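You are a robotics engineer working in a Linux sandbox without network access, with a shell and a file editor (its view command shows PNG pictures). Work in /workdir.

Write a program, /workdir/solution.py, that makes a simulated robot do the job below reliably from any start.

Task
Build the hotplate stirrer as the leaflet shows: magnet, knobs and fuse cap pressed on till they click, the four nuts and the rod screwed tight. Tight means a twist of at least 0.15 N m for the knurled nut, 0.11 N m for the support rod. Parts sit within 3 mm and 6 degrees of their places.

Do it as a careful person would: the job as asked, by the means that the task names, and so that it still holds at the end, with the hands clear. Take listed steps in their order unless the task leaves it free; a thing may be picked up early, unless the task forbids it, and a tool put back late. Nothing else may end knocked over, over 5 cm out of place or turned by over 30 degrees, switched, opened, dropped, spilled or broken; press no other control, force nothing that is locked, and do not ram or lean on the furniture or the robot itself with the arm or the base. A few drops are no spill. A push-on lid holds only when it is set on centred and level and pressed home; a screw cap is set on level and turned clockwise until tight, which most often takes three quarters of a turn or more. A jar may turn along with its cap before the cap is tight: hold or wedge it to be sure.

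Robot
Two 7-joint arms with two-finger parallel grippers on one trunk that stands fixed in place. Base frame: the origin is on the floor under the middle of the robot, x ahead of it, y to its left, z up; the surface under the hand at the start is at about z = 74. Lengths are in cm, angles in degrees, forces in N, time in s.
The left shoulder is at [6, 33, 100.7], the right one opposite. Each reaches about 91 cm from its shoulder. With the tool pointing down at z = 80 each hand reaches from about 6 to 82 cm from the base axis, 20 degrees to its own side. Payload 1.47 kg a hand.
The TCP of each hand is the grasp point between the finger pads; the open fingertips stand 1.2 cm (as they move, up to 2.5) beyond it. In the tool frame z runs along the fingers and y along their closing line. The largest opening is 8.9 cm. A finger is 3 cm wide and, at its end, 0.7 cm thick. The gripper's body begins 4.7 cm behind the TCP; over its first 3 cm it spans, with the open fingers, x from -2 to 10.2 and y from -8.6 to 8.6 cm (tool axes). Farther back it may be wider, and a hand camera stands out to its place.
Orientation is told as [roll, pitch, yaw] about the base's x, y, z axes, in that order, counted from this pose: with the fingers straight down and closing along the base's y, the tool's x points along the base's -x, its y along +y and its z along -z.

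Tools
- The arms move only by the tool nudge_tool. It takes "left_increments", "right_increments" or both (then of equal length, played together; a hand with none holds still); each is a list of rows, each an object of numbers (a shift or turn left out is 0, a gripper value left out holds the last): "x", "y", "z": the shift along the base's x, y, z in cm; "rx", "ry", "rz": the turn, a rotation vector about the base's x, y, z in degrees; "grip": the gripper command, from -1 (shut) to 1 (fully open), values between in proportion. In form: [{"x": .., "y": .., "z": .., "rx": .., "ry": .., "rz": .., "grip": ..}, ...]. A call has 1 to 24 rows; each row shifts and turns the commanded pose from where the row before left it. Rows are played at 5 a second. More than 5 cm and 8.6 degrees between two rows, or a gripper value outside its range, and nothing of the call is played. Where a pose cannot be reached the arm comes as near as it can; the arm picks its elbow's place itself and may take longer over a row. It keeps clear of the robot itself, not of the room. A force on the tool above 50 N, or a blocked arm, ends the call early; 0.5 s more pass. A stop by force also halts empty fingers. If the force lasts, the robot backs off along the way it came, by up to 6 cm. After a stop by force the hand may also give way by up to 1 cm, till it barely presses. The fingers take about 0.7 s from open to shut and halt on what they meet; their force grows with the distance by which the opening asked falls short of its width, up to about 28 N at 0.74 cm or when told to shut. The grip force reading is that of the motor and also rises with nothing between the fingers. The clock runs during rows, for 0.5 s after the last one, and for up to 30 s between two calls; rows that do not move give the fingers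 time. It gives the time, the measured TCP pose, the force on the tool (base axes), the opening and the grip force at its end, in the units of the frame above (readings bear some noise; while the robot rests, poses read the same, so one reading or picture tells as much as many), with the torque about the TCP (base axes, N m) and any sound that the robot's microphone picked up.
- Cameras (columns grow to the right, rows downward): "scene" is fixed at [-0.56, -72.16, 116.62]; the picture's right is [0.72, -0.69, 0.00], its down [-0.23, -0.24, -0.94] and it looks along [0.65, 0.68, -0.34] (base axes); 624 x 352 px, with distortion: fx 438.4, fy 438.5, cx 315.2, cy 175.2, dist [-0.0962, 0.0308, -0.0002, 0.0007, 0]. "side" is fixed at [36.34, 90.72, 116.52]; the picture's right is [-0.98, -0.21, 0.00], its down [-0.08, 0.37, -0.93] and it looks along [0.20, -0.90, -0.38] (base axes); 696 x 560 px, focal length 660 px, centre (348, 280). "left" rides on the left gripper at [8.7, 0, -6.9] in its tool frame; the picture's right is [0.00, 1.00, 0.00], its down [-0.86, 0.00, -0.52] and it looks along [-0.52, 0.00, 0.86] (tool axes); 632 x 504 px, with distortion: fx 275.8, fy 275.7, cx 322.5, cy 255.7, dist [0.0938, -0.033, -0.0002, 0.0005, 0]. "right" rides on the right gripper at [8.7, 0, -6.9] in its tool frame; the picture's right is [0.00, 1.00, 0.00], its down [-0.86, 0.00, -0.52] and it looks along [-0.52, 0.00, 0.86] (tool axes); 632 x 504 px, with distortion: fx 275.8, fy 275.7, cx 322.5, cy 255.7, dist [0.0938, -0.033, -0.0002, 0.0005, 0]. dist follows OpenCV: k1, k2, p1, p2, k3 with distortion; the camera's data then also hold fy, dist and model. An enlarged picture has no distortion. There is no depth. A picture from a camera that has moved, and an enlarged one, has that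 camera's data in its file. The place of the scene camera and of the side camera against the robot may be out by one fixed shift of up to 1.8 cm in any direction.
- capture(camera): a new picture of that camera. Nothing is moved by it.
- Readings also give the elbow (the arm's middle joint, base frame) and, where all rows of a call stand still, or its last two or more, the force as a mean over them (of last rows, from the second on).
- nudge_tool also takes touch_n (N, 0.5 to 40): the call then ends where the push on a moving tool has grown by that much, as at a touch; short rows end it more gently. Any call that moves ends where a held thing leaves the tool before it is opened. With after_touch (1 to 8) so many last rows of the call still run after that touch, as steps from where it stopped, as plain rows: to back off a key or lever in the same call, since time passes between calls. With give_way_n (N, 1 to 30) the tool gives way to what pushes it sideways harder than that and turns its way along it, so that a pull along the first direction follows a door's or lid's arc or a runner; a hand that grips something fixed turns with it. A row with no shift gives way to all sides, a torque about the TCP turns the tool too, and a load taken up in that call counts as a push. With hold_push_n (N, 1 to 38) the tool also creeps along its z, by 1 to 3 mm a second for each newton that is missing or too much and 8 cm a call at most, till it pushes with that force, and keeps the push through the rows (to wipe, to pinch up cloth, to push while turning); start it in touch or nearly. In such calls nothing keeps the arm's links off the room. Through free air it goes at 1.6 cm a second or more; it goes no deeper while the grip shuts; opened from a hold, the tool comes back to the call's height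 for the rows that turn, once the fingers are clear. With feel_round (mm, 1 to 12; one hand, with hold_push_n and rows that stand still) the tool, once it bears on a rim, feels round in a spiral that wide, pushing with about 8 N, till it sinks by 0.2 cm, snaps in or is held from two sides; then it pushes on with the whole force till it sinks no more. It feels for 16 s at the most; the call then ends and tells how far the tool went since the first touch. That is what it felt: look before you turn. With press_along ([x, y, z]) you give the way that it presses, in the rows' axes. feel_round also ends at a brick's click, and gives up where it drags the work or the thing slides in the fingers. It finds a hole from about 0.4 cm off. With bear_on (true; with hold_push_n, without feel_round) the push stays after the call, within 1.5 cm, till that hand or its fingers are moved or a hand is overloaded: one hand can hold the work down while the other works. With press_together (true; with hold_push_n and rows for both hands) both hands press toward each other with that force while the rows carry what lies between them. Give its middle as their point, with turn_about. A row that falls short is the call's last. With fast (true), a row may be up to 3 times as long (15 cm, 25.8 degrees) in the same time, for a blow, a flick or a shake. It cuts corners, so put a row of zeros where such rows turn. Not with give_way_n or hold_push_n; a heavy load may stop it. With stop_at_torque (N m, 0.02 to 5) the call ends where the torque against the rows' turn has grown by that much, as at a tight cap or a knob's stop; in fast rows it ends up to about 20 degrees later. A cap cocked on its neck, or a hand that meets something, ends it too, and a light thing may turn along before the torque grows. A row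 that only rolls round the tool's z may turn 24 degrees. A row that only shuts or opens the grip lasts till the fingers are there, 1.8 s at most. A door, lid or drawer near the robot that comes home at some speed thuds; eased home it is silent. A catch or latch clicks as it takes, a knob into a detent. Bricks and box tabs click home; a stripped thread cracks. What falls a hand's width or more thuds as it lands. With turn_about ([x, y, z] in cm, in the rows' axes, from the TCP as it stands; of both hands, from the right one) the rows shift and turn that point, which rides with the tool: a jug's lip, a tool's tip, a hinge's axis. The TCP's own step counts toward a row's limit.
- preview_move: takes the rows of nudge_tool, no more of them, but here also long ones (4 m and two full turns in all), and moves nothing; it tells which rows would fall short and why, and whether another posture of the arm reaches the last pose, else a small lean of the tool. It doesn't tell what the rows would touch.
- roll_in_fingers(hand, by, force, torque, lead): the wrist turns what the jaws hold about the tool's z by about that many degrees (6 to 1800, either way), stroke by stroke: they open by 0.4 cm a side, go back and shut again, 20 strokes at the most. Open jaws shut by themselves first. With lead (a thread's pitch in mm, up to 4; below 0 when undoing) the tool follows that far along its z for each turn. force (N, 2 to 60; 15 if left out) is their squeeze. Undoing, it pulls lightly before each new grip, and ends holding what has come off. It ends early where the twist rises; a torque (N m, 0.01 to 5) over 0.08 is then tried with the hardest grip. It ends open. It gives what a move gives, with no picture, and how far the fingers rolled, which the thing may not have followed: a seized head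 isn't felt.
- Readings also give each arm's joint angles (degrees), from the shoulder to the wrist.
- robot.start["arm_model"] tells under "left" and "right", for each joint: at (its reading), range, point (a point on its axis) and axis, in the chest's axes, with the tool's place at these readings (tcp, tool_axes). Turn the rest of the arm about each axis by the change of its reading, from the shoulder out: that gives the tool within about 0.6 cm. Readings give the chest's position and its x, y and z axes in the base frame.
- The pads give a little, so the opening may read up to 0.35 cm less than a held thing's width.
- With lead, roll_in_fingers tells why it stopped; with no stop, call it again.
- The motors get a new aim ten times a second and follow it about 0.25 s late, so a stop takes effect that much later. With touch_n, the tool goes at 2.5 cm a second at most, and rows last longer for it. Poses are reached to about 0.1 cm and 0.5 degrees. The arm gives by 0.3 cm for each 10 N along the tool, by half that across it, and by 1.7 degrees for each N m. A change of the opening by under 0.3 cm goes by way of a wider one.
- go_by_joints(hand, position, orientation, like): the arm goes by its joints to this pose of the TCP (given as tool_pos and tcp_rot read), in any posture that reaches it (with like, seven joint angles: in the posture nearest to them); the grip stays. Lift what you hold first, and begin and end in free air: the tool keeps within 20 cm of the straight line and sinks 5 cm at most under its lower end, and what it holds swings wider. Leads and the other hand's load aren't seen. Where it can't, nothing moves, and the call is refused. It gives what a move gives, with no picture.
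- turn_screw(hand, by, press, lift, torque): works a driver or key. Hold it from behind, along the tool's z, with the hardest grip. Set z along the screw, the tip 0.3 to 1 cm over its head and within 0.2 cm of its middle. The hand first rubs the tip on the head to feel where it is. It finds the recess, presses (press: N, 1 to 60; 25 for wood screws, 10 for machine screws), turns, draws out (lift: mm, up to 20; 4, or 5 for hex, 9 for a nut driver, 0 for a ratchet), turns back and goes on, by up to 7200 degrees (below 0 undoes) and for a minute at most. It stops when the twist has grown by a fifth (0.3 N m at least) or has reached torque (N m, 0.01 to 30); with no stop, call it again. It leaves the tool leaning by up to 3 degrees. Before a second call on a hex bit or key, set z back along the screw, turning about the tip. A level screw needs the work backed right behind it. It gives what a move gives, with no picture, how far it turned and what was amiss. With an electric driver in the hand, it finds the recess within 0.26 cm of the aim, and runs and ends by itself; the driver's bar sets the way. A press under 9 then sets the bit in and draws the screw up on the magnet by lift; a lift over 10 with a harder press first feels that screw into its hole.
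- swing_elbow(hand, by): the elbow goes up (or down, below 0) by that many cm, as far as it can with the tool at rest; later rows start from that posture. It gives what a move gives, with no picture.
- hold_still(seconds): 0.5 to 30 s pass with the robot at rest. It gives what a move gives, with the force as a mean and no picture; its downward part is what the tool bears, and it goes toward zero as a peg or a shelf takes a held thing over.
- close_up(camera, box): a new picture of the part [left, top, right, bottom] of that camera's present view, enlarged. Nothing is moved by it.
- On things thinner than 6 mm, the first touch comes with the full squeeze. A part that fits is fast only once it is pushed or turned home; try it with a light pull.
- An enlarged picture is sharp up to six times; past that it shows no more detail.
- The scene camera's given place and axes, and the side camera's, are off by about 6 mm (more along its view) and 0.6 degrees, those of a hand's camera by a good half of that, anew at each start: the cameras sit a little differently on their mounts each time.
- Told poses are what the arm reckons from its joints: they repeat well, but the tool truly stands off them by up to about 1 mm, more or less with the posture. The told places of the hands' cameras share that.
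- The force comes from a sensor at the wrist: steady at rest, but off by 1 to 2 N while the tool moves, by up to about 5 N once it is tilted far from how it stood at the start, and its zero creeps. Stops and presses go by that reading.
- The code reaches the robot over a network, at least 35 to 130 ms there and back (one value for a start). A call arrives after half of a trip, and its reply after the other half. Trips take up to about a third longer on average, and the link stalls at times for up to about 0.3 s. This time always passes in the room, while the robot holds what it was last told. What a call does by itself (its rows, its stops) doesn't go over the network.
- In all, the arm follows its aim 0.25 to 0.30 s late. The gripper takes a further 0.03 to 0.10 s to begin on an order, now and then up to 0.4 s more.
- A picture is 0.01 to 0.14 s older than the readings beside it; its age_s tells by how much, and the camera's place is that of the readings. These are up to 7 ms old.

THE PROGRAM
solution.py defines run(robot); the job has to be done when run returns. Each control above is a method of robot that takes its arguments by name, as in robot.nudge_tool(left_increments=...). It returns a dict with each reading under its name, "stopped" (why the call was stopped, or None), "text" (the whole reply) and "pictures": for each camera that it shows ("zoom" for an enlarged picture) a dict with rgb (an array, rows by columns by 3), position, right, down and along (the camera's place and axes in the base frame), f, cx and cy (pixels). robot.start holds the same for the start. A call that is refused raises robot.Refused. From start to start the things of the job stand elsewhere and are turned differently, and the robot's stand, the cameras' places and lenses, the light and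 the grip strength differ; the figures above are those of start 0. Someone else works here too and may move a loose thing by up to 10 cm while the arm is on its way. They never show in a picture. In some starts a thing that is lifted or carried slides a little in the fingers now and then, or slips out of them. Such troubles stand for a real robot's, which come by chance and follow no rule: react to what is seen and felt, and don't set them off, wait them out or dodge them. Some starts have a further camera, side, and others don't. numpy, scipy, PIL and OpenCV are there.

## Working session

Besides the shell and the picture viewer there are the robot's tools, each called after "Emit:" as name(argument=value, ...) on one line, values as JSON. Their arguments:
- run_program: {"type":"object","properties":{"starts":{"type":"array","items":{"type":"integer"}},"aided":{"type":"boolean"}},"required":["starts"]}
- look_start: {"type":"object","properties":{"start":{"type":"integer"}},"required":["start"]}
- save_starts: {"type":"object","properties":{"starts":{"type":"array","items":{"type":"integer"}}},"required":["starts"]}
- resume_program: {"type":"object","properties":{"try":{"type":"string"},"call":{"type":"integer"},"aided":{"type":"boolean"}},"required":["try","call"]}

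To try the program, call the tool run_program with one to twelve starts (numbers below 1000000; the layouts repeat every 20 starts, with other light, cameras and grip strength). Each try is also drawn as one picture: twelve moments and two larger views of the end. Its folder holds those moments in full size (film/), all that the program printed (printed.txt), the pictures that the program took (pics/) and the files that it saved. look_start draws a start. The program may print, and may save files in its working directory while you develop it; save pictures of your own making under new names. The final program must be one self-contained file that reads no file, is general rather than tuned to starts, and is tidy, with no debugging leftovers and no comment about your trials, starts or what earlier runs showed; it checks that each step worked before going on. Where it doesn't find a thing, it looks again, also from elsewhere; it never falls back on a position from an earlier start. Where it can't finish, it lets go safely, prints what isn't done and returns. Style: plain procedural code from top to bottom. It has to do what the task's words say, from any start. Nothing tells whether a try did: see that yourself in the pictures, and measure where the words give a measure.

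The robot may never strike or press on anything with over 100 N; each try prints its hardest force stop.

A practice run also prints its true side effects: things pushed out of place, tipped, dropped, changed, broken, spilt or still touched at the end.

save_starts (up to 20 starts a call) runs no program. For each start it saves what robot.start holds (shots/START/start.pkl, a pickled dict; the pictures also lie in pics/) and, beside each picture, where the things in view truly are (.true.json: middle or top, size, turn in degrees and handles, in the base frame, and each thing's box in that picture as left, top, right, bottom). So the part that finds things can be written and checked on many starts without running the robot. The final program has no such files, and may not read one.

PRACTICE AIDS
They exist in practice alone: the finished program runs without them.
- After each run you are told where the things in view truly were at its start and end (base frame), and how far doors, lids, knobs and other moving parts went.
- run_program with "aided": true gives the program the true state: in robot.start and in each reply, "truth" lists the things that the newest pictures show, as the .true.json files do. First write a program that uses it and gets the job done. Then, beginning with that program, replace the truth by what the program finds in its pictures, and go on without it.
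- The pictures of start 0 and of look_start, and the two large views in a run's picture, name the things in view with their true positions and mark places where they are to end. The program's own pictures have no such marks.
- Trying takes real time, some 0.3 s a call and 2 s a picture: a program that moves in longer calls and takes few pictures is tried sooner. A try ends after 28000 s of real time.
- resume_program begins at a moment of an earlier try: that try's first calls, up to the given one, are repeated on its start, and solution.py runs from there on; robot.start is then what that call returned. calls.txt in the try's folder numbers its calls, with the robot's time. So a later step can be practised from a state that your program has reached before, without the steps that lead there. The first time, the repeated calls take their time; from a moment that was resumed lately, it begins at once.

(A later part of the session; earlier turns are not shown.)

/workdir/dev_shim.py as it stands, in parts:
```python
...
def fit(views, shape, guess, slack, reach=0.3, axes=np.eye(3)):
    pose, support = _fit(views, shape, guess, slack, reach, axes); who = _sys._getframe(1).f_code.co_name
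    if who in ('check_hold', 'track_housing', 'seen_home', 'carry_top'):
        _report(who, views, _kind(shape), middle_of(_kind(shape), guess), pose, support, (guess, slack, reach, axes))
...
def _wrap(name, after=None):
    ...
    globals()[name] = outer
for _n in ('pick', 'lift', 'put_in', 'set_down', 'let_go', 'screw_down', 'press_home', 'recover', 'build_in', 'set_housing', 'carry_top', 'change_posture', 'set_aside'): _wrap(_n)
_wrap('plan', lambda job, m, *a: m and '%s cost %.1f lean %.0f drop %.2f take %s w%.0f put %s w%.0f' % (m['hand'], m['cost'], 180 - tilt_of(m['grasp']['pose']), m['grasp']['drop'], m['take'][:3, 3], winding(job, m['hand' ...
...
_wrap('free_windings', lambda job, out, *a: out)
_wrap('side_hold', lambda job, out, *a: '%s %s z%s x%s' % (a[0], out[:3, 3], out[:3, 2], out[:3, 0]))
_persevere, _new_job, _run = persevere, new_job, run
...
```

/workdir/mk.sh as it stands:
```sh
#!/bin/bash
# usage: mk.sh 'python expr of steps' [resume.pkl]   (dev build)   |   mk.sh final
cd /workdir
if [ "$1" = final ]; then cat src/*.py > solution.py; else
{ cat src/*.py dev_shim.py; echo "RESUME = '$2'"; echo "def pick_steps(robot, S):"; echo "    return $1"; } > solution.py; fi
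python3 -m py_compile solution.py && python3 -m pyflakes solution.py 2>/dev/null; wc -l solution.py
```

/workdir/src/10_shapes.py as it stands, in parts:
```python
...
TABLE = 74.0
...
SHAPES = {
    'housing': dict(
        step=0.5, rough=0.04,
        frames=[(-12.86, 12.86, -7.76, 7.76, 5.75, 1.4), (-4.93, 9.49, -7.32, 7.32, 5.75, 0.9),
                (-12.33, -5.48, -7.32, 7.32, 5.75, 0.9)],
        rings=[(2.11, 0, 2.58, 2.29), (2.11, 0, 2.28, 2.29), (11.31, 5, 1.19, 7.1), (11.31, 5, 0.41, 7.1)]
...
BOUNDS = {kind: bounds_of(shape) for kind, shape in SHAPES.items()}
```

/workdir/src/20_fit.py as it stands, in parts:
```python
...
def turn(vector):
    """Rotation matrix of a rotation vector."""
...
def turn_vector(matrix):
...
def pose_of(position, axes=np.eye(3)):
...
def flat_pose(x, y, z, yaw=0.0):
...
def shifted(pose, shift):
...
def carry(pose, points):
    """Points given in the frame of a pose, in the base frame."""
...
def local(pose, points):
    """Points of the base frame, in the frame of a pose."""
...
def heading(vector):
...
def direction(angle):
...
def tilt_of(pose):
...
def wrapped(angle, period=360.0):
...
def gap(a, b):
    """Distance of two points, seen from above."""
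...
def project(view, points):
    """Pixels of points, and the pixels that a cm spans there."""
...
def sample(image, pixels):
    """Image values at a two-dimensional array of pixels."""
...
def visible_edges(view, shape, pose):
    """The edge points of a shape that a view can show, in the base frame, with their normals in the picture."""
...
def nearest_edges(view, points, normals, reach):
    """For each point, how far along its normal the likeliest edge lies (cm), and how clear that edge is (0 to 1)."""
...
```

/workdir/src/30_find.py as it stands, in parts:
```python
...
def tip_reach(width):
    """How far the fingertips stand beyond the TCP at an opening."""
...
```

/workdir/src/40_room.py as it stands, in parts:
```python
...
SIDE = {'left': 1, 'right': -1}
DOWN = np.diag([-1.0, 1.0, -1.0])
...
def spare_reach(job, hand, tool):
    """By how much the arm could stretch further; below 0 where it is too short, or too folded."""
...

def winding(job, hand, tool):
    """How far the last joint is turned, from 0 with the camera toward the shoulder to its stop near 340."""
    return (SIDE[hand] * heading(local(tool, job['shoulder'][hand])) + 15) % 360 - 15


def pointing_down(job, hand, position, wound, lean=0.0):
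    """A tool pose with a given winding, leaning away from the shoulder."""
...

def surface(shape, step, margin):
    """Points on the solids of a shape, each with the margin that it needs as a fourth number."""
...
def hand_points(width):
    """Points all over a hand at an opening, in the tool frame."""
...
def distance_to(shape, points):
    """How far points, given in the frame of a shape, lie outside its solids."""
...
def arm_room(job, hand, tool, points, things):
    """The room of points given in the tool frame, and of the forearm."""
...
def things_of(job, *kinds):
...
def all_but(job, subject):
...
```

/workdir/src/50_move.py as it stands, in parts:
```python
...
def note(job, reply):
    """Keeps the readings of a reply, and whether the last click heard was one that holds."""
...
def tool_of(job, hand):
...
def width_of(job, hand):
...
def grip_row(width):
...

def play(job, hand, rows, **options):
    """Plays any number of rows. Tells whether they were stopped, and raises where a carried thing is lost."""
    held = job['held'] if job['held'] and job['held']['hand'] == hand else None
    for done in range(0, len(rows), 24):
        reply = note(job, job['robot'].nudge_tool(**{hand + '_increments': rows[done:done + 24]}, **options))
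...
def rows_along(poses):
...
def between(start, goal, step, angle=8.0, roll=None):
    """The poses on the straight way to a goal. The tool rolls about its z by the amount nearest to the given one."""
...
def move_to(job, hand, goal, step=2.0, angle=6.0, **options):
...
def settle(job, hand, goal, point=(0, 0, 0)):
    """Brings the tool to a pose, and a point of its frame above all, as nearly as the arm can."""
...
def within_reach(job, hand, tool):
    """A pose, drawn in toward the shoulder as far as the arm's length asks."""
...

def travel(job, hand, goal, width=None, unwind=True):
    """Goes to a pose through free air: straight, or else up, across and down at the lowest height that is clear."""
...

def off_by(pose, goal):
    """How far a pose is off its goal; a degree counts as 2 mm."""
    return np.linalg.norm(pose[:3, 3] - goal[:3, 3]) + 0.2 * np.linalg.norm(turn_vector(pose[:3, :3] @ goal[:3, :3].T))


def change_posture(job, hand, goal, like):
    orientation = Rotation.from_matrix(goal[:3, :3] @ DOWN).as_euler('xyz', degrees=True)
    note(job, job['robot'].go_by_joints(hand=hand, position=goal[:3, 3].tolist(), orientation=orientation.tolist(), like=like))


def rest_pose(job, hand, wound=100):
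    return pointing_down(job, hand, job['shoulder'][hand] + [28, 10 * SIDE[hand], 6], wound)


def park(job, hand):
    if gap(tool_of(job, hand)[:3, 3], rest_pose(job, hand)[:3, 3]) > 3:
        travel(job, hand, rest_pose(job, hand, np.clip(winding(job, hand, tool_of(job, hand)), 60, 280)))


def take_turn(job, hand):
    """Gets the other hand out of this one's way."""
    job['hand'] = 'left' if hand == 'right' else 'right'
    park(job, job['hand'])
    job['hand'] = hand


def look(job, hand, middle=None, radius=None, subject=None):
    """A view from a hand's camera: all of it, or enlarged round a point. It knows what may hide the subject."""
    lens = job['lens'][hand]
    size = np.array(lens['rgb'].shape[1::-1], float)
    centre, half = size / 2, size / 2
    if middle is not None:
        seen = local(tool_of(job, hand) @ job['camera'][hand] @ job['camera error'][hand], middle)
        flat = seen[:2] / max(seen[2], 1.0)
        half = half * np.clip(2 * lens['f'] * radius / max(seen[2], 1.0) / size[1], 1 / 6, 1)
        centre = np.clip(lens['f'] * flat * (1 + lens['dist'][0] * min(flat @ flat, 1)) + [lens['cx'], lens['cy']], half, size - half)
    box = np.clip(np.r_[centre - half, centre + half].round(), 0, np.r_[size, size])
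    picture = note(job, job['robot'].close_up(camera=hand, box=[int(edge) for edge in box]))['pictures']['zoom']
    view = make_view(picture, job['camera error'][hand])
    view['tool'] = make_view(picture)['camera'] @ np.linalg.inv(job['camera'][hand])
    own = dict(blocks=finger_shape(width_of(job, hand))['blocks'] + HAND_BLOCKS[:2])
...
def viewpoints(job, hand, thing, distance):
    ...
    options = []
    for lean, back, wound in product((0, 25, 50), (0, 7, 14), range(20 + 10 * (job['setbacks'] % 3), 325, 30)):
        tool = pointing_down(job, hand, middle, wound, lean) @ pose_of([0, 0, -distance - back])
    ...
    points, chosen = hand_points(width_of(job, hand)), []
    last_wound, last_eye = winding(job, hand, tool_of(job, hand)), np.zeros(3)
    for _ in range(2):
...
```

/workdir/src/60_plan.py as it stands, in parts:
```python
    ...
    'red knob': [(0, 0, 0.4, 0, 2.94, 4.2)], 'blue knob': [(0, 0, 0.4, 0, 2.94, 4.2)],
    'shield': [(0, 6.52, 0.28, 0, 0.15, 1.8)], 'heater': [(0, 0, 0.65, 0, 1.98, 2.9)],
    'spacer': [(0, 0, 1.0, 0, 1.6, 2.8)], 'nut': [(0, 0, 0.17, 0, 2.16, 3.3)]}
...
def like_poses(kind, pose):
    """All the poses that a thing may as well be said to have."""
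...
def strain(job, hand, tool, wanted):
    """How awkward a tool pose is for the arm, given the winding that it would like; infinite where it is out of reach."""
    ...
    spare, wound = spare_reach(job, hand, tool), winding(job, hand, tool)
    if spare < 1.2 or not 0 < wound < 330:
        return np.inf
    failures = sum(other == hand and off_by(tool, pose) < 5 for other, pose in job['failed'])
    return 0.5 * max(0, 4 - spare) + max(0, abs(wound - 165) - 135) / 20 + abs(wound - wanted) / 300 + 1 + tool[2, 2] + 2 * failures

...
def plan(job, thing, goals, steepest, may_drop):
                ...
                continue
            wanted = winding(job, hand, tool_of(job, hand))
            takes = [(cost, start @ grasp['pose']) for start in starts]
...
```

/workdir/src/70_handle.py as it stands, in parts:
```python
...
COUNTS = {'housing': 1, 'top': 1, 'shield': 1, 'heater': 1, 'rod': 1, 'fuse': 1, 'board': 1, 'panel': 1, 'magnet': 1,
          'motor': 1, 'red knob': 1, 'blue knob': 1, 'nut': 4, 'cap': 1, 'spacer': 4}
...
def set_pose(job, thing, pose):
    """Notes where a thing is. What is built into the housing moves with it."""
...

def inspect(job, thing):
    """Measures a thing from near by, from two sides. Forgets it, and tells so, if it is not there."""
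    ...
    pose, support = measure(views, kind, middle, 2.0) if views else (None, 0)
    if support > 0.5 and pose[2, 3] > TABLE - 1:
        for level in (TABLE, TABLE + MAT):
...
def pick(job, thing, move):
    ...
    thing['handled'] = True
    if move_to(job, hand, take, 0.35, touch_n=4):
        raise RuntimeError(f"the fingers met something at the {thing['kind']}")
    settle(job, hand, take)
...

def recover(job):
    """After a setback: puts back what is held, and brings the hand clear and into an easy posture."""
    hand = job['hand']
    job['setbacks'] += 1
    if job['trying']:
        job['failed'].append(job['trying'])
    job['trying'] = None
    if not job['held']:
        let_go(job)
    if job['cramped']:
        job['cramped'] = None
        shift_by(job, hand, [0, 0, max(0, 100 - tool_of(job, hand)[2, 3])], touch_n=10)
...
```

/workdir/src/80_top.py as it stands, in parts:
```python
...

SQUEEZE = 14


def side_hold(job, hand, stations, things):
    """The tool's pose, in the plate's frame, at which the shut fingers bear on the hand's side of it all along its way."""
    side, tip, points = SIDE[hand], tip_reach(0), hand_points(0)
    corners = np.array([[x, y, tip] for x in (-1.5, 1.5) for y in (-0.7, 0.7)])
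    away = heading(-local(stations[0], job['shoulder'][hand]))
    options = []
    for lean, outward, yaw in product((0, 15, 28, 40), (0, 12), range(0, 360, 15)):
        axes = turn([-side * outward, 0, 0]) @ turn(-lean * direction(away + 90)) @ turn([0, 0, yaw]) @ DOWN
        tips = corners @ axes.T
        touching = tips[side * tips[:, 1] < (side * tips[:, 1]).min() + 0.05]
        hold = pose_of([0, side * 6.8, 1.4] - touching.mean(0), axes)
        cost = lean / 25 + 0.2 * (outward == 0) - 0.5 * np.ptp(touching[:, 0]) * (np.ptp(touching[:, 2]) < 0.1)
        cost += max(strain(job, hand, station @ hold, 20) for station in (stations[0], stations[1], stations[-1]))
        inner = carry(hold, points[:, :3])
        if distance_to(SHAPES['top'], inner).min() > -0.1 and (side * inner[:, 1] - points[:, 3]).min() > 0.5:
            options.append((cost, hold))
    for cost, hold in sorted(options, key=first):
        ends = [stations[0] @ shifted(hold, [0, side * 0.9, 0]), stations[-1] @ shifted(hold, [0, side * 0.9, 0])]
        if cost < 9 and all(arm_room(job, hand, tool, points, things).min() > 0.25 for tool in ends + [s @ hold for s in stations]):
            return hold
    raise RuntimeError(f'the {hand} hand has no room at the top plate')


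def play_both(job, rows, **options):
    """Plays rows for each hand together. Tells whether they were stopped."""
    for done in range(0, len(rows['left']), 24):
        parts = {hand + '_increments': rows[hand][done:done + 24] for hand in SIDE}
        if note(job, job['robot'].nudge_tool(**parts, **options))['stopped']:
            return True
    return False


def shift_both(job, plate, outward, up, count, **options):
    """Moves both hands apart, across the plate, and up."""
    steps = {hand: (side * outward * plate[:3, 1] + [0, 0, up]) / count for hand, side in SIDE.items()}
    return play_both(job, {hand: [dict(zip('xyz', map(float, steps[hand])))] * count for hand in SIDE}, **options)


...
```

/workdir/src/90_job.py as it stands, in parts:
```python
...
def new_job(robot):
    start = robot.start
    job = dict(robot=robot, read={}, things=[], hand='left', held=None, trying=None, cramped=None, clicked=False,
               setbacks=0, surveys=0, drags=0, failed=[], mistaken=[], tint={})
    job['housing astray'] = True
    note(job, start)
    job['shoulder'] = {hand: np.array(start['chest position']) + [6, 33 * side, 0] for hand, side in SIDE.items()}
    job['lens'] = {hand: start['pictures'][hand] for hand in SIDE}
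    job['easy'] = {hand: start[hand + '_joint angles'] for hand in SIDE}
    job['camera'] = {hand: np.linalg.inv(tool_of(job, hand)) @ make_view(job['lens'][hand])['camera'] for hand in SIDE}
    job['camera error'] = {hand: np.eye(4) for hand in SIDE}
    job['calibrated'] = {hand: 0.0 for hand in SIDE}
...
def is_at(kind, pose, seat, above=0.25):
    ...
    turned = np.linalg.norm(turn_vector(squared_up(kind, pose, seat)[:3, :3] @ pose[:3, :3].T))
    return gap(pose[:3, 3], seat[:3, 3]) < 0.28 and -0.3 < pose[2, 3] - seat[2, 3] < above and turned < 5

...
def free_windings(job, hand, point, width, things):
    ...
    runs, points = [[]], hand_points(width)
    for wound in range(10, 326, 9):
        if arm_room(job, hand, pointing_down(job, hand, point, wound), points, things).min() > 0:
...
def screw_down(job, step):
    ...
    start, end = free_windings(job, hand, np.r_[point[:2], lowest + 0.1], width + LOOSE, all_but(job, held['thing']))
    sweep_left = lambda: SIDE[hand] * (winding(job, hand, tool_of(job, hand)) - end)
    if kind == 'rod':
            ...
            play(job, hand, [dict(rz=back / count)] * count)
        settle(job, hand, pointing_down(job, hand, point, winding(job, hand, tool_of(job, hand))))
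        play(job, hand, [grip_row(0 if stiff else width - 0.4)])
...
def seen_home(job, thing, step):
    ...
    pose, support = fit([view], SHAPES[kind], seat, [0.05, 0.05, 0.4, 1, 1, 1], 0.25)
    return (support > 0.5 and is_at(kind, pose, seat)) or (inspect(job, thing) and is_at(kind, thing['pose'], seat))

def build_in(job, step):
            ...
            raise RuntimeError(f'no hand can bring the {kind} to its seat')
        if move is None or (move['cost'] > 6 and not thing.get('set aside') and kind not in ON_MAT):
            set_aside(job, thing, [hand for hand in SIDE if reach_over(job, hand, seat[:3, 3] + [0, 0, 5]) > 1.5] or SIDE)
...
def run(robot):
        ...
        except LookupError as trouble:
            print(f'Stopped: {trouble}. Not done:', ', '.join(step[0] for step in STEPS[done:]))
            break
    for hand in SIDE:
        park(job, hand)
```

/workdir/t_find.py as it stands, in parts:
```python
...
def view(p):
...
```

```bash
cd /workdir; cat > fitlib.py <<'E'
import pickle, numpy as np, cv2, glob
src=''.join(open(f).read() for f in sorted(glob.glob('/workdir/src/*.py')))
exec(src)
np.set_printoptions(precision=2,suppress=True,linewidth=200)
def load(path):
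    d=pickle.load(open(path,'rb'))
    for v in d['views']:
        v['rgb']=cv2.imdecode(v['png'],1)
        lab=cv2.cvtColor(v['rgb'].astype(np.float32)/255,cv2.COLOR_RGB2Lab)*np.float32([1,1.3,1.3]); v['lab']=cv2.GaussianBlur(lab,(0,0),1.0)
    return d
def draw(view,shape,pose,size=None):
    im=(255*(view['rgb']/255.)**.7).astype(np.uint8)
    P,N,_=visible_edges(view,shape,pose)
    if len(P)>=3:
        off,cl=nearest_edges(view,P,N,shape['rough']); px,sc=project(view,P)
        for p,o,c,s in zip(px,off,cl,sc):
            cv2.circle(im,tuple(int(v) for v in np.round(p*8)),9,(0,255,0) if c>.5 and abs(o)<1.3*max(shape['rough'],.8/s) else (255,0,255),-1,cv2.LINE_AA,3)
    return im if size is None else cv2.resize(im,size,interpolation=cv2.INTER_AREA)
def save(name,ims): cv2.imwrite('/workdir/tmp/'+name,np.hstack(ims)[...,::-1])
E
python3 - <<'E'
import os; os.chdir('/workdir')
from fitlib import *
d=load('runs/017_start101/fits/032.pkl'); e=load('runs/017_start101/fits/039.pkl')
save('h.png',[draw(d['views'][0],SHAPES['heater'],d['pose']),draw(e['views'][0],SHAPES['heater'],e['pose'])])
E
```

```text
(no output)
```

View /workdir/tmp/h.png

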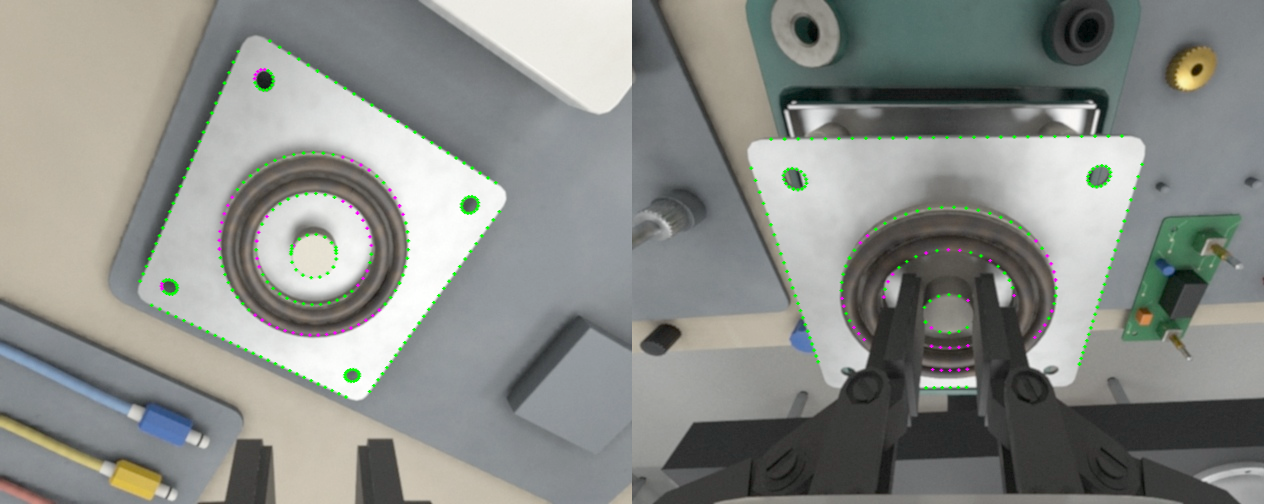

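```bash
cd /workdir; cat t_plan.py; cat truth.py; sed -n '/carry_top/,/DONE top/p' runs/017_start102/trace.txt | cut -c1-330
```

```text
import sys,time,pickle,os
import numpy as np
from bundle import load_src
import t_find as F
V=load_src(); globals().update({k:v for k,v in V.items() if not k.startswith('__')})
W={**pickle.load(open('tmp/world_8.pkl','rb')),**pickle.load(open('tmp/world_16.pkl','rb'))}
def fake(s):
    f=f'tmp/chart_{s}.pkl'
    if not os.path.exists(f): pickle.dump(chart_of(F.overviews(s)),open(f,'wb'))
    class R: start=pickle.load(open(f'shots/{s}/start.pkl','rb'))
    job=new_job(R); job['things']=[dict(t) for t in W[s]]; job['chart']=pickle.load(open(f,'rb')); return job
def desc(m):
    if m is None: return 'NONE'
    g=m['grasp']; return '%s%.1f'%(m['hand'][0],m['cost'])+('/L%.0f'%tilt_of(g['pose']@pose_of([0,0,0],DOWN)) if g['pose'][2,2]>-.99 else '')
if __name__=='__main__':
  for s in list(map(int,sys.argv[1:])):
    job=fake(s); t0=time.time(); H=things_of(job,'housing')[0]; P=housing_place(job)
    print('start',s,'housing',H['pose'][:2,3].round(1),'->',(P-H['pose'])[:2,3],[t['kind'] for t in in_the_way(job,P)],'%.1fs'%(time.time()-t0),end=' ')
    for t in in_the_way(job,P):
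        m=plan(job,t,free_places(job,t,['right'],[dict(H,pose=P)]),55,True); print('aside',desc(m),end=' ')
        if m: t['pose']=shifted(m['put']@np.linalg.inv(m['grasp']['pose']),[0,0,-m['grasp']['drop']]); print(t['pose'][:3,3].round(1),end=' ')
    print('drag',desc(plan(job,H,[(0,P)],35,False))); H['pose']=P
    for step in STEPS:
        kind=step[0]; loose=sorted([t for t in things_of(job,kind) if 'seat' not in t],key=lambda t:t['pose'][0,3])
        if not loose: print(kind[:4]+':MISSING',end=' '); continue
        t=loose[0]; t0=time.time(); o=''
        if kind!='top':
          for k in range(2):
            seat=seat_of(job,step,THREADS[kind][0] if kind in THREADS else None)
            up=kind in (*CLICKING,*THREADS,'shield','heater')
            m=plan(job,t,[(0,p) for p in like_poses(kind,seat) if p[2,2]>0],0 if up else 35,False); o+=desc(m)
            if m is None or (m['cost']>6 and not k and kind not in ON_MAT):
                m=plan(job,t,free_places(job,t,[h for h in SIDE if reach_over(job,h,seat[:3,3]+[0,0,5])>1.5] or SIDE,[]),55,True); o+='>'+desc(m)+'>'
                if m: t['pose']=shifted(m['put']@np.linalg.inv(m['grasp']['pose']),[0,0,-m['grasp']['drop']])
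            else: break
          if kind in THREADS and m:
            try: o+=str(free_windings(job,m['hand'],m['put'][:3,3]-[0,0,.55],m['grasp']['width']+LOOSE,all_but(job,t)))
            except RuntimeError: o+='NOROOM'
        t['pose']=seat_of(job,step); t['seat']=0
        print(kind[:4]+':'+o+('[%.0fs]'%(time.time()-t0) if time.time()-t0>2 else ''),end=' ')
    print()
import json,glob,pickle
def truth(i):
    out=[]
    for f in glob.glob(f'/workdir/shots/{i}/pics/*.true.json'):
        for t in json.load(open(f))['things']:
            if not any(o['name']==t['name'] and o['centre']==t['centre'] for o in out): out.append(t)
    return out
[206 367 673] carry_top top
[206 367 673] side_hold left [0.   8.   3.67] z[ 0.   -0.21 -0.98] x[ 1. -0.  0.] cpu 0.1
[206 367 674] side_hold right [ 0.58 -8.32  3.89] z[ 0.35  0.31 -0.88] x[-0.93  0.06 -0.35] cpu 0.2
[207 372 680]    . nudge 21  l [66.8, 32.85, 83.01] [11.8, 0.0, -178.5] F[0.16, 0.21, -0.33] T[-0.07, -0.03, 0.0] w0.00/17 q[144, -43, -138, 91, -18, 56, 9]  
[208 373 682]    . nudge 1  l [66.71, 32.69, 82.9] [11.8, 0.0, -178.6] F[0.3, 0.3, -0.5] T[-0.06, 0.03, -0.01] w0.00/17 q[144, -43, -138, 91, -18, 55, 9]  
[209 380 693]    . nudge 24  r [67.5, 14.39, 106.65] [19.3, -20.4, -2.0] F[-0.1, 0.1, 0.2] T[-0.01, -0.01, 0.0] w0.00/18 q[34, 49, 7, 40, -3, 64, -143]  
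[210 383 698]    . nudge 12  r [67.81, 14.52, 83.16] [19.3, -20.4, -2.0] F[0.19, 0.04, -0.13] T[0.04, 0.04, 0.04] w0.00/18 q[33, 54, 6, 69, -3, 29, -144]  
[211 384 699]    . nudge 1  r [67.66, 14.6, 83.1] [19.5, -20.9, -2.1] F[0.2, -0.1, 0.2] T[0.03, 0.03, 0.02] w0.00/19 q[33, 54, 6, 70, -3, 28, -143]  
[212 385 700]    . nudge 1  r [67.76, 14.64, 83.27] [19.3, -20.4, -2.1] F[0.2, -0.1, 0.2] T[0.02, 0.04, 0.03] w0.00/18 q[33, 54, 6, 69, -3, 30, -144]  
[213 386 702]    . nudge 1  r [67.76, 14.62, 83.13] [19.3, -20.4, -2.1] F[0.2, -0.1, 0.2] T[0.03, 0.04, 0.02] w0.00/18 q[33, 54, 6, 69, -3, 29, -144]  
[214 388 706]    . nudge 10 {'touch_n': 4} l [66.7, 32.65, 79.91] [11.8, 0.0, -178.6] F[0.4, 0.5, -0.2] T[-0.09, 0.04, -0.02] w0.00/16 q[145, -46, -139, 92, -21, 52, 10] r [67.76, 14.63, 80.14] [19.3, -20.4, -2.1] F[0.2, 0.2, 0.1] T[-0.01, 0.03, 0.0] w0.00/18 q[33, 57, 6, 69, -4, 27, -143]  
[215 390 708]    . nudge 4  l [66.75, 31.93, 79.95] [11.8, 0.0, -178.5] F[0.1, 2.2, 0.0] T[-0.06, 0.03, -0.02] w0.00/17 q[145, -46, -139, 92, -21, 52, 11] r [67.75, 15.38, 80.18] [19.3, -20.5, -2.1] F[0.5, -1.0, 0.3] T[-0.01, 0.02, 0.01] w0.00/18 q[34, 58, 6, 66, -4, 28, -143]  
[216 391 711]    . nudge 4 {'hold_push_n': 14, 'press_together': True, 'turn_about': [-0.8, 8.4, -2.5]} l [66.91, 31.92, 79.95] [11.4, 0.1, -178.3] F[-0.77, 9.92, 0.49] T[0.07, 0.03, -0.04] w0.00/16 q[146, -46, -139, 92, -21, 52, 12] r [68.08, 15.55, 80.15] [19.0, -20.8, -2.4] F[-0.5, -9.55, 2.21] T[-0.24, 0.02, 0.06] w0.00/18 q
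[217 397 723]    . nudge 24 {'hold_push_n': 14, 'press_together': True, 'turn_about': [-1.2, 8.3, -2.5]} l [61.97, 8.38, 88.4] [11.5, 0.1, 176.8] F[0.9, 11.4, -1.2] T[0.15, 0.07, -0.02] w0.00/16 q[160, -42, -127, 92, -25, 58, 33] r [61.57, -8.03, 88.58] [18.8, -20.5, -7.7] F[-0.4, -11.4, -1.4] T[-0.26, 0.03, 0.05] w0.00/18 q[6, 
[218 398 727]    . nudge 5 {'hold_push_n': 14, 'press_together': True, 'turn_about': [-1.2, 8.3, -2.5]} l [56.32, 10.25, 87.86] [11.4, 0.0, 176.8] F[0.6, 15.3, -1.1] T[0.13, 0.0, -0.02] w0.00/16 q[148, -33, -120, 109, -23, 51, 34] r [55.94, -6.13, 87.86] [18.4, -20.2, -7.7] F[-0.6, -14.8, -2.4] T[-0.34, -0.02, 0.04] w0.00/18 q[9
[220 398 730] carry_top #32 top [55.64  2.03 85.14] yaw -3.1 tilt 1.1 support 0.91 moved [ 0.09 -0.14 -0.11] TRUE [55.8, 2.0, 85.2] -3 T1
[220 398 730] carry_top #33 housing [53.59  2.54 78.62] yaw -2.7 tilt 0.0 support 0.40 moved [-0.08 -0.04 -0.03] TRUE [53.6, 2.6, 78.7] -3 T0
[221 400 733]    . nudge 3 {'hold_push_n': 14, 'press_together': True, 'turn_about': [-0.3, 8.2, -2.5]} l [56.4, 10.76, 86.45] [12.3, -0.6, 177.3] F[0.7, 14.8, -1.6] T[0.1, 0.0, -0.03] w0.00/17 q[148, -35, -121, 110, -23, 50, 33] r [56.07, -5.65, 86.77] [17.8, -19.5, -7.1] F[-0.3, -14.4, -1.5] T[-0.31, 0.08, 0.07] w0.00/18 q[10,
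[222 403 741]    . nudge 13 {'hold_push_n': 14, 'press_together': True, 'turn_about': [-0.4, 8.1, -2.6], 'touch_n': 4} l [56.32, 10.72, 85.19] [13.1, -1.0, 177.3] F[-0.1, 2.9, 0.0] T[-0.07, 0.05, -0.03] w0.00/16 q[148, -36, -121, 110, -24, 48, 33] r [56.1, -5.76, 85.52] [16.6, -19.3, -6.3] F[-0.5, -2.7, 0.5] T[0.03, 0.02, 0.06] 
[223 404 744]    . nudge 3  l [56.44, 11.58, 85.19] [13.2, -1.0, 177.3] F[0.4, 0.3, -0.3] T[-0.06, 0.04, -0.01] w0.00/16 q[146, -36, -121, 110, -24, 48, 32] r [56.1, -6.57, 85.49] [16.9, -19.4, -6.4] F[-0.1, 0.0, 0.1] T[0.02, 0.0, 0.01] w0.00/19 q[9, 16, 18, 128, -2, 11, -150]  
[224 406 747]    . nudge 4  l [56.32, 11.6, 92.18] [13.2, -1.0, 177.3] F[0.3, 0.3, -0.7] T[-0.06, 0.04, -0.01] w0.00/16 q[141, -31, -114, 107, -19, 57, 31] r [56.09, -6.61, 92.52] [16.9, -19.4, -6.4] F[0.2, -0.1, 0.0] T[0.04, 0.01, 0.02] w0.00/19 q[6, 8, 22, 126, 3, 22, -153]  
[225 410 753]    . nudge 17  r [34.04, -43.03, 106.64] [-0.2, 0.2, -79.6] F[-0.24, -0.41, 0.1] T[0.05, -0.01, 0.0] w0.00/18 q[-21, -35, 1, 132, 1, 84, -121]  
[226 410 754] seen_home #34 top [55.67  2.5  82.66] yaw -2.9 tilt 0.2 support 1.00 moved [-0.03  0.06  0.09] TRUE [55.8, 2.5, 82.7] -3 T0
[226 410 754] DONE top
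```

```bash
cd /workdir; cp -r src tmp/src_017; python3 - <<'E'
import re
def sub(f,a,b,n=1):
    s=open('src/'+f).read(); assert s.count(a)>=1,(f,a); open('src/'+f,'w').write(s.replace(a,b) if n==0 else s.replace(a,b,n))
def cut(f,start,end,new):
    s=open('src/'+f).read(); i=s.index(start); j=s.index(end,i) if end else len(s); open('src/'+f,'w').write(s[:i]+new+s[j:])
import glob
for f in glob.glob('src/*.py'):
    s=open(f).read()
    for k in ('camera error','housing astray','set aside'): s=s.replace("'%s'"%k,"'%s'"%k.replace(' ','_'))
    open(f,'w').write(s)
cut('40_room.py','def winding','def pointing_down','''def winding(job, hand, tool):
    """How far the last joint is turned: between its stops near 5 and 355, where the camera is toward the shoulder."""
    return SIDE[hand] * heading(local(tool, job['shoulder'][hand])) % 360


''')
cut('50_move.py','def travel','def take_turn','''def off_by(pose, goal):
    """How far a pose is off its goal; a degree counts as 2 mm."""
    return np.linalg.norm(pose[:3, 3] - goal[:3, 3]) + 0.2 * np.linalg.norm(turn_vector(pose[:3, :3] @ goal[:3, :3].T))


def wound_now(job, hand):
    """The hand's present winding. It lies beyond 0 or 360 where the elbow is swung to make up for it."""
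    last_joint = job['read'][hand + '_joint angles'][6] + 180
    return last_joint + wrapped(winding(job, hand, tool_of(job, hand)) - last_joint)


def route(job, hand, goal, width, roll):
    """The legs of a free way to a pose: straight, or else up and across, and then down, at the lowest clear height."""
    start, held = tool_of(job, hand), held_by(job, hand)
    points = np.vstack([hand_points(opening) for opening in {width_of(job, hand), width}])
    if held:
        load = surface(SHAPES[held['thing']['kind']], 1.0, 0.2)
        points = np.vstack([points, np.column_stack([carry(held['pose'], load[:, :3]), load[:, 3]])])
    things = all_but(job, held and held['thing'])
    for height in [0] + list(np.arange(max(start[2, 3], goal[2, 3]), 116, 2.5)):
        up, over = [shifted(end, [0, 0, max(0, height - end[2, 3])]) for end in (start, goal)]
        across = [within_reach(job, hand, pose) for pose in between(up, over, 3.0, 7.5, roll)]
        if all(arm_room(job, hand, pose, points, things).min() > 1.0 for pose in across[:None if height else -1]):
            break
    rise = [within_reach(job, hand, pose) for pose in between(start, up, 3.0)] if up[2, 3] > start[2, 3] else []
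    if over[2, 3] <= goal[2, 3]:
        return [rise + rise[-1:] + across + [goal]]
    return [rise + rise[-1:] + across, [within_reach(job, hand, pose) for pose in between(over, goal, 2.5)] + [goal]]


def follow(job, hand, poses, width=None):
    """Moves through some poses. Tells whether the tool got to the last one."""
    rows = rows_along([tool_of(job, hand)] + poses)
    if width is not None:
        rows[min(2, len(rows) - 1)].update(grip_row(width))
    if play(job, hand, rows):
        raise RuntimeError(f'the {hand} arm met something')
    return off_by(tool_of(job, hand), poses[-1]) < 1.0


def cramped(job, hand):
    """Whether the shoulder has turned over, or the elbow has sunk to one side."""
    joints = job['read'][hand + '_joint angles']
    inward = -SIDE[hand] * heading(tool_of(job, hand)[:3, 3] - job['shoulder'][hand])
    return abs(joints[0] - inward) > 80 or abs(joints[4]) > 80


def rest_pose(job, hand, outward=25.0, wound=100.0, height=104.0):
    place = job['shoulder'][hand] * [1, 1, 0] + 56 * direction(SIDE[hand] * outward) + [0, 0, height]
    return pointing_down(job, hand, place, wound)


def ease(job, hand, goal):
    """Rises over all things, and swings the arm into its plain posture, elbow on top, on the way to a goal."""
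    held, tool = held_by(job, hand), tool_of(job, hand)
    tops = [carry(thing['pose'], [0, 0, BOUNDS[thing['kind']][5]])[2] for thing in all_but(job, held and held['thing'])
            if thing['kind'] in COUNTS]
    height = max([96] + tops) + 8 if not held else max(104, max(tops) + 6 + np.linalg.norm(held['pose'][:3, 3]))
    if tool[2, 3] < height - 1:
        follow(job, hand, [within_reach(job, hand, pose) for pose in between(tool, shifted(tool, [0, 0, height - tool[2, 3]]), 3.0)])
    outward, wound = SIDE[hand] * heading(goal[:3, 3] - job['shoulder'][hand]), np.clip(winding(job, hand, goal), 15, 345)
    pose = rest_pose(job, hand, outward, wound, height)
    orientation = Rotation.from_matrix(pose[:3, :3] @ DOWN).as_euler('xyz', degrees=True)
    like = [float(angle) for angle in (-outward, 20, 0, 85, 0, 75, wound - 180)]
    note(job, job['robot'].go_by_joints(hand=hand, position=pose[:3, 3].tolist(), orientation=orientation.tolist(), like=like))


def travel(job, hand, goal, width=None):
    """Goes to a pose through free air, and sets the opening on the way."""
    for again in (False, True):
        if again or cramped(job, hand):
            ease(job, hand, goal)
        roll = SIDE[hand] * (wound_now(job, hand) - winding(job, hand, goal))
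        legs = route(job, hand, goal, width or width_of(job, hand), roll)
        if all(follow(job, hand, leg, width) and (again or not cramped(job, hand)) for leg in legs):
            return
    raise RuntimeError(f'the {hand} arm did not get to {goal[:3, 3].round()}')


def park(job, hand):
    goal = rest_pose(job, hand, wound=np.clip(wound_now(job, hand), 30, 330))
    if gap(tool_of(job, hand)[:3, 3], goal[:3, 3]) > 3:
        travel(job, hand, goal)


''')
sub('50_move.py','''def play(job, hand, rows, **options):''','''def held_by(job, hand):
    return job['held'] if job['held'] and job['held']['hand'] == hand else None


def play(job, hand, rows, **options):''')
sub('50_move.py','''    held = job['held'] if job['held'] and job['held']['hand'] == hand else None
    for done''','''    held = held_by(job, hand)
    for done''')
sub('50_move.py',"last_wound, last_eye = winding(job, hand, tool_of(job, hand)), np.zeros(3)","last_wound, last_eye = wound_now(job, hand), np.zeros(3)")
sub('50_move.py',"range(20 + 10 * (job['setbacks'] % 3), 325, 30)","range(20 + 10 * (job['setbacks'] % 3), 341, 30)")
sub('60_plan.py',"wanted = winding(job, hand, tool_of(job, hand))","wanted = wound_now(job, hand)")
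sub('60_plan.py',"not 0 < wound < 330","not 6 < wound < 350")
sub('60_plan.py',"abs(wound - 165) - 135","abs(wound - 175) - 145")
sub('60_plan.py',"'heater': [(0, 0, 0.65, 0, 1.98, 2.9)]","'heater': [(0, 0, 0.7, 0, 1.98, 2.7)]")
sub('70_handle.py','''    if move_to(job, hand, take, 0.35, touch_n=4):
''','''    touched = move_to(job, hand, take, 0.35, touch_n=4)
    if touched and off_by(tool_of(job, hand), take) < 1.0:
        play(job, hand, [grip_row(grasp['width'] + 0.3)])
        touched = move_to(job, hand, take, 0.2, touch_n=4)
    if touched:
''')
cut('70_handle.py','def recover',None,'''def recover(job):
    """After a setback: puts back what is held, or else draws the hand back."""
    job['setbacks'] += 1
    if job['trying']:
        job['failed'].append(job['trying'])
    job['trying'] = None
    if job['held']:
        set_down(job, job['held']['origin'])
    else:
        let_go(job)
''')
sub('70_handle.py',"    if support > 0.5 and pose[2, 3] > TABLE - 1:","    if support > 0.5 and pose[2, 3] > TABLE - 1 and (kind != 'top' or plain_face(views[0], pose)):")
sub('70_handle.py','''def inspect(job''','''def plain_face(view, pose):
    """Whether the middle of the top plate's face is evenly light in a view, as it is if the plate is really there."""
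    pixels = project(view, carry(pose, [[x, y, BOUNDS['top'][5]] for x in range(-4, 5) for y in range(-4, 5)]))[0]
    dark, light = np.percentile(sample(view['lab'], pixels[None])[0, :, 0], [20, 80])
    return dark > max(40, 0.8 * light)


def inspect(job''')
sub('90_job.py',"trying=None, cramped=None, clicked=False,\n               setbacks=0, surveys=0, drags=0, failed=[], mistaken=[], tint={})\n    job['housing_astray'] = True\n","trying=None, clicked=False, housing_astray=True,\n               setbacks=0, surveys=0, drags=0, failed=[], mistaken=[], tint={})\n")
sub('90_job.py',"    job['easy'] = {hand: start[hand + '_joint angles'] for hand in SIDE}\n","")
sub('90_job.py',"seat[:3, 3]) < 0.28 and -0.3 <","seat[:3, 3]) < 0.5 and -0.4 <")
sub('90_job.py',"""    return (support > 0.5 and is_at(kind, pose, seat)) or (inspect(job, thing) and is_at(kind, thing['pose'], seat))""",
"""    if support > 0.5 and is_at(kind, pose, seat) and (kind != 'top' or plain_face(view, pose)):
        return True
    return inspect(job, thing) and is_at(kind, thing['pose'], seat)""")
sub('90_job.py',"for wound in range(10, 326, 9)","for wound in range(15, 340, 9)")
sub('90_job.py',"SIDE[hand] * (winding(job, hand, tool_of(job, hand)) - end)","SIDE[hand] * (wound_now(job, hand) - end)")
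sub('90_job.py',"pointing_down(job, hand, point, winding(job, hand, tool_of(job, hand)))","pointing_down(job, hand, point, wound_now(job, hand))")
cut('80_top.py','SQUEEZE = 14',None,'''SQUEEZE = 14


def side_hold(job, hand, stations, things):
    """The cost and the tool's pose, in the plate's frame, of the best way for the shut fingers to bear on their side."""
    side, tip, points = SIDE[hand], tip_reach(0), hand_points(0)
    corners = np.array([[x, y, tip] for x in (-1.5, 1.5) for y in (-0.7, 0.7)])
    away = heading(-local(stations[0], job['shoulder'][hand]))
    options = []
    for lean, outward, yaw in product((0, 15, 28, 40), (0, 12), range(0, 360, 15)):
        axes = turn([-side * outward, 0, 0]) @ turn(-lean * direction(away + 90)) @ turn([0, 0, yaw]) @ DOWN
        tips = corners @ axes.T
        touching = tips[side * tips[:, 1] < (side * tips[:, 1]).min() + 0.05]
        hold = pose_of([0, side * 6.8, 1.4] - touching.mean(0), axes)
        inner = carry(hold, points[:, :3])
        if distance_to(SHAPES['top'], inner).min() > -0.1 and (side * inner[:, 1] - points[:, 3]).min() > 0.5:
            cost = lean / 25 + 0.2 * (outward == 0) - 0.5 * np.ptp(touching[:, 0]) * (np.ptp(touching[:, 2]) < 0.1)
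            options.append((cost + max(strain(job, hand, station @ hold, 175) for station in stations[1::2]), hold))
    for cost, hold in sorted(options, key=first):
        ends = [station @ shifted(hold, [0, side * 0.9, 0]) for station in (stations[0], stations[-1])]
        tools = ends + [station @ hold for station in stations]
        if cost < 9 and all(spare_reach(job, hand, tool) > 1.5 and arm_room(job, hand, tool, points, things).min() > 0.25 for tool in tools):
            return cost, hold
    return np.inf, None


def plate_way(job, start, seat, things):
    """The stations on the plate's way past the rod to above its seat, and the hands' holds, that suit the arms best."""
    hover = shifted(seat, [0, 0, 3.0])
    raised = flat_pose(start[0, 3], start[1, 3], hover[2, 3] + 0.5, heading(start[:3, 0]))
    ways = []
    for share, aside in product((1.0, 0.7), (0.0, -2.0, -4.0)):
        corners = [start, raised, shifted(hover, [share * (start[0, 3] - seat[0, 3]), aside, 0.5]), shifted(hover, [0, aside, 0.5]), hover]
        stations = [start] + [pose for a, b in zip(corners, corners[1:]) for pose in between(a, b, 1.5)]
        costs, holds = zip(*[side_hold(job, hand, stations + [seat], things) for hand in SIDE])
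        ways.append((sum(costs) + 0.1 * abs(aside + 2), stations, dict(zip(SIDE, holds))))
    cost, stations, holds = min(ways, key=first)
    if np.isinf(cost):
        raise RuntimeError('the hands have no room at the top plate')
    return stations, holds


def play_both(job, rows, **options):
    """Plays up to 24 rows for each hand together. Tells whether they were stopped."""
    return bool(note(job, job['robot'].nudge_tool(**{hand + '_increments': rows[hand] for hand in SIDE}, **options))['stopped'])


def shift_both(job, plate, outward, up, count, **options):
    """Moves both hands apart, across the plate, and up."""
    steps = {hand: (side * outward * plate[:3, 1] + [0, 0, up]) / count for hand, side in SIDE.items()}
    return play_both(job, {hand: [dict(zip('xyz', map(float, steps[hand])))] * count for hand in SIDE}, **options)


def fingertips(job):
    return [carry(tool_of(job, hand), [0, 0, tip_reach(0)]) for hand in SIDE]


def between_hands(job):
    """A frame that goes with both hands: midway between them, with its y toward the left one."""
    left, right = fingertips(job)
    return flat_pose(*(left + right) / 2, heading(left - right) - 90)


def carry_between(job, plate, hold, poses, **options):
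    """Moves the plate through some poses while the hands press on it. Tells whether it got to the last one."""
    for done in range(0, len(poses), 14):
        start, part = between_hands(job) @ hold, poses[done:done + 14]
        rows = rows_along([pose @ pose_of([0, 0, 1.4]) for pose in [start] + part])
        middle = carry(start, [0, 0, 1.4]) - tool_of(job, 'right')[:3, 3]
        stopped = play_both(job, dict(left=rows, right=rows), hold_push_n=SQUEEZE, press_together=True, turn_about=middle.tolist(), **options)
        plate['pose'] = between_hands(job) @ hold
        if gap(*fingertips(job)) < job['span'] - 1.2:
            raise RuntimeError('the top plate has left the hands')
        if stopped or np.linalg.norm(plate['pose'][:3, 3] - part[-1][:3, 3]) > 1.3:
            return False
    return True


def lower_plate(job, plate, seat):
    """Measures the held plate and the housing under it, and lowers the plate till it is down over the heater."""
    housing = things_of(job, 'housing')[0]
    views = [look(job, hand, subject=plate) for hand in SIDE]
    pose, support = fit(views, SHAPES['top'], plate['pose'], [0.5, 0.3, 0.3, 2, 4, 2], 0.5)
    if support > 0.5:
        plate['pose'] = pose
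    hold = np.linalg.inv(between_hands(job)) @ plate['pose']
    for view in views:
        view['hidden_by'] = [(SHAPES['top'], pose)] + [solid for solid in view['hidden_by'] if solid[0] is not SHAPES['housing']]
    seen = fit(views, SHAPES['housing'], housing['pose'], [0.2, 0.2, 0.03, 0.05, 0.05, 1], 0.25)[0]
    seat = seen @ np.linalg.inv(housing['pose']) @ seat
    set_pose(job, housing, seen)
    for shift in [np.zeros(3)] + [0.3 * direction(way) for way in (0, 180, 90, 270, 45, 225, 135, 315)]:
        above = shifted(seat, shift + [0, 0, 1.4])
        level = shifted(above, [0, 0, max(0, plate['pose'][2, 3] - above[2, 3])])
        carry_between(job, plate, hold, between(plate['pose'], level, 0.4) + between(level, above, 0.6))
        carry_between(job, plate, hold, between(above, shifted(above, [0, 0, -1.6]), 0.12), touch_n=4)
        if plate['pose'][2, 3] < seat[2, 3] + 0.35:
            return


def carry_top(job, plate, seat):
    """Takes the top plate between the shut fingers of both hands, and sets it over the heater."""
    start = min(like_poses('top', plate['pose']), key=lambda pose: abs(heading(pose[:3, 0])))
    seat = squared_up('top', start, seat)
    stations, holds = plate_way(job, start, seat, all_but(job, plate))
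    take_turn(job, 'left')
    for hand, side in SIDE.items():
        job['hand'], ready = hand, start @ shifted(holds[hand], [0, side * 0.9, 3.0])
        travel(job, hand, ready, 0)
        settle(job, hand, ready)
    try:
        if shift_both(job, start, 0, -3.0, 10, touch_n=4):
            raise RuntimeError('the fingers met something at the top plate')
        shift_both(job, start, -0.85, 0, 4)
        job['span'] = gap(*fingertips(job))
        carry_between(job, plate, np.linalg.inv(between_hands(job)) @ start, [start] * 4)
        hold = np.linalg.inv(between_hands(job)) @ start
        if carry_between(job, plate, hold, between(start, stations[1], 0.3) + stations[2:]):
            lower_plate(job, plate, seat)
        else:
            passed = np.argmin([off_by(plate['pose'], station) for station in stations])
            carry_between(job, plate, hold, stations[passed:0:-1] + between(stations[1], start, 0.2))
    finally:
        shift_both(job, between_hands(job), 0.9, 0, 3)
        shift_both(job, start, 0, 6, 4)
        park(job, 'right')
        job['hand'] = 'left'
''')
sub('90_job.py','''            print(f'Stopped: {trouble}. Not done:', ', '.join(step[0] for step in STEPS[done:]))
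            break
    for hand in SIDE:
        park(job, hand)''','''            print(f'Stopped: {trouble}. Not done:', ', '.join(step[0] for step in STEPS[done:]))
            break
    for hand in SIDE:
        try:
            if held_by(job, hand):
                recover(job)
            park(job, hand)
        except (RuntimeError, robot.Refused) as trouble:
            print(f'The {hand} hand is not clear:', trouble)''')
s=open('dev_shim.py').read()
s=s.replace("'change_posture'","'ease'").replace("'seen_home', 'carry_top')","'seen_home', 'lower_plate')")
s=s.replace("_wrap('side_hold', lambda job, out, *a: '%s %s z%s x%s' % (a[0], out[:3, 3], out[:3, 2], out[:3, 0]))","_wrap('plate_way', lambda job, out, *a: ' '.join('%s %s z%s x%s' % (h, o[:3, 3], o[:3, 2], o[:3, 0]) for h, o in out[1].items()))")
open('dev_shim.py','w').write(s)
s=open('t_plan.py').read()
s=s.replace("        t['pose']=seat_of(job,step); t['seat']=0","""        else:
            st=min(like_poses('top',t['pose']),key=lambda p:abs(heading(p[:3,0]))); se=squared_up('top',st,seat_of(job,step))
            try:
                S_,H_=plate_way(job,st,se,all_but(job,t)); o=' '.join('%s lean%.0f spare%.1f w%.0f-%.0f'%(h[0],180-tilt_of(H_[h]),min(spare_reach(job,h,p@H_[h]) for p in S_),min(winding(job,h,p@H_[h]) for p in S_),max(winding(job,h,p@H_[h]) for p in S_)) for h in SIDE)+' aside%.0f'%(min(p[1,3] for p in S_)-se[1,3])
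            except RuntimeError: o='NOWAY'
        t['pose']=seat_of(job,step); t['seat']=0""")
open('t_plan.py','w').write(s)
E
./mk.sh S; (python3 t_plan.py 0 1 2 4 7 8 > tmp/p1.txt 2>&1 & python3 t_plan.py 10 11 13 14 15 16 > tmp/p2.txt 2>&1; wait); cat tmp/p1.txt tmp/p2.txt | sed 's/fuse:.*heat/heat/'
```

```text
1748 solution.py
start 0 housing [56.  2.] -> [-2.   1.5] [] 1.2s drag l0.3
heat:l0.3 nut:l0.0(339, 15) nut:r1.2(15, 339) nut:r1.3(141, 339) nut:r1.4(15, 339) top:NOWAY[5s] rod:l1.0(339, 15) 
start 1 housing [63.  8.] -> [-12.   -1.5] ['blue knob', 'nut'] 1.3s aside l1.1 [41.5 18.5 74. ] aside r1.0 [61.  -9.5 74.6] drag l0.3
heat:l0.3 nut:r1.6(15, 339) nut:r1.2(15, 339) nut:r0.4(15, 339) nut:r1.2(15, 339) top:l lean0 spare8.1 w179-200 r lean37 spare3.6 w217-229 aside-2[3s] rod:l0.9(339, 15) 
start 2 housing [58.6  1.5] -> [-5.   1.5] [] 1.2s drag l0.3
heat:l0.3 nut:r1.6(15, 339) nut:r1.3(15, 339) nut:r1.2(159, 339) nut:r2.0(15, 339) top:NOWAY[4s] rod:l1.0(339, 15) 
start 4 housing [45.9 -3.1] -> [0. 0.] [] 1.2s drag l0.3
heat:l0.3 nut:l0.8(339, 15) nut:r2.4(15, 339) nut:l1.1(303, 15) nut:r1.3(15, 339) top:l lean12 spare16.2 w185-213 r lean0 spare7.1 w292-309 aside-2[2s] rod:l0.8(339, 15) 
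start 7 housing [67.3 -7.4] -> [-12.   -3.5] ['nut', 'cap', 'spacer'] 1.4s aside r2.2 [ 64.5 -24.5  74.6] aside l0.7 [ 46.  -22.5  74. ] aside r0.8 [ 56.5 -25.   74.6] drag l0.7
heat:l0.3 nut:r1.3(15, 339) nut:r1.2(15, 339) nut:r0.6(15, 339) nut:r1.6(15, 339) top:l lean12 spare3.0 w189-213 r lean24 spare6.1 w157-174 aside0[2s] rod:r2.6(15, 339) 
start 8 housing [57.9  2.6] -> [-2.  1.] [] 0.3s drag l0.3
heat:l0.3 nut:NONE>r2.6>l0.1(285, 15)[2s] nut:r1.2(15, 339) nut:r1.2(186, 339) nut:r1.5(15, 339) top:l lean28 spare11.5 w181-215 r lean37 spare3.2 w201-224 aside-2[9s] rod:l1.4(339, 15) 
start 10 housing [54.7 -8.1] -> [-8.   1.5] ['red knob', 'spacer'] 0.7s aside l0.6 [43.5 15.5 74.6] aside l0.2 [43.   6.5 74.6] drag l0.4
heat:l0.3 nut:l0.1(303, 15) nut:r1.2(15, 339) nut:r1.2(186, 339) nut:r1.3(15, 339) top:NOWAY[7s] rod:l0.9(339, 15) 
start 11 housing [53.3  8. ] -> [0. 0.] [] 1.0s drag l0.3
heat:l0.3 nut:NONE>r1.5>l0.1(339, 15) nut:r1.2(15, 339) nut:l0.8(303, 15) nut:r1.2(15, 339) top:NOWAY[5s] rod:l0.9(339, 15) 
start 13 housing [62.1 -2.4] -> [-6. -1.] [] 0.7s drag r0.9
heat:l0.4 nut:r1.2(15, 339) nut:r1.2(15, 339) nut:r1.2(15, 339) nut:r1.2(150, 339) top:l lean12 spare4.7 w186-214 r lean36 spare3.9 w185-203 aside-2[3s] rod:l0.9(339, 15) 
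start 14 housing [53.5 -2.7] -> [-3.  1.] [] 1.0s drag l0.3
heat:l0.3 nut:r1.2(15, 339) nut:l0.8(339, 15) nut:r1.2(168, 339) nut:r1.2(15, 339) top:NOWAY[5s] rod:l0.9(339, 15) 
start 15 housing [61.9  2.8] -> [-9.  0.] ['magnet', 'cap', 'spacer'] 1.3s aside l0.6 [ 50.5 -15.   74.6] aside l0.7 [46.5 16.5 74.6] aside l0.8 [41. 14. 74.] drag l0.3
heat:l0.3 nut:r1.5(15, 339) nut:r1.2(15, 339) nut:r1.2(177, 339) nut:r2.4(15, 339) top:l lean0 spare7.5 w185-205 r lean24 spare3.6 w140-152 aside-2[2s] rod:l0.9(339, 15) 
start 16 housing [60.4  3.5] -> [-7.  -0.5] ['nut'] 1.1s aside l0.3 [ 47.5 -13.5  74.6] drag l0.3
heat:l0.3 nut:l0.0(303, 15) nut:NONE>r2.8>r0.5(15, 339)[4s] nut:r1.2(177, 339) nut:r1.9(15, 339) top:NOWAY[6s] rod:l0.9(339, 15) 
```

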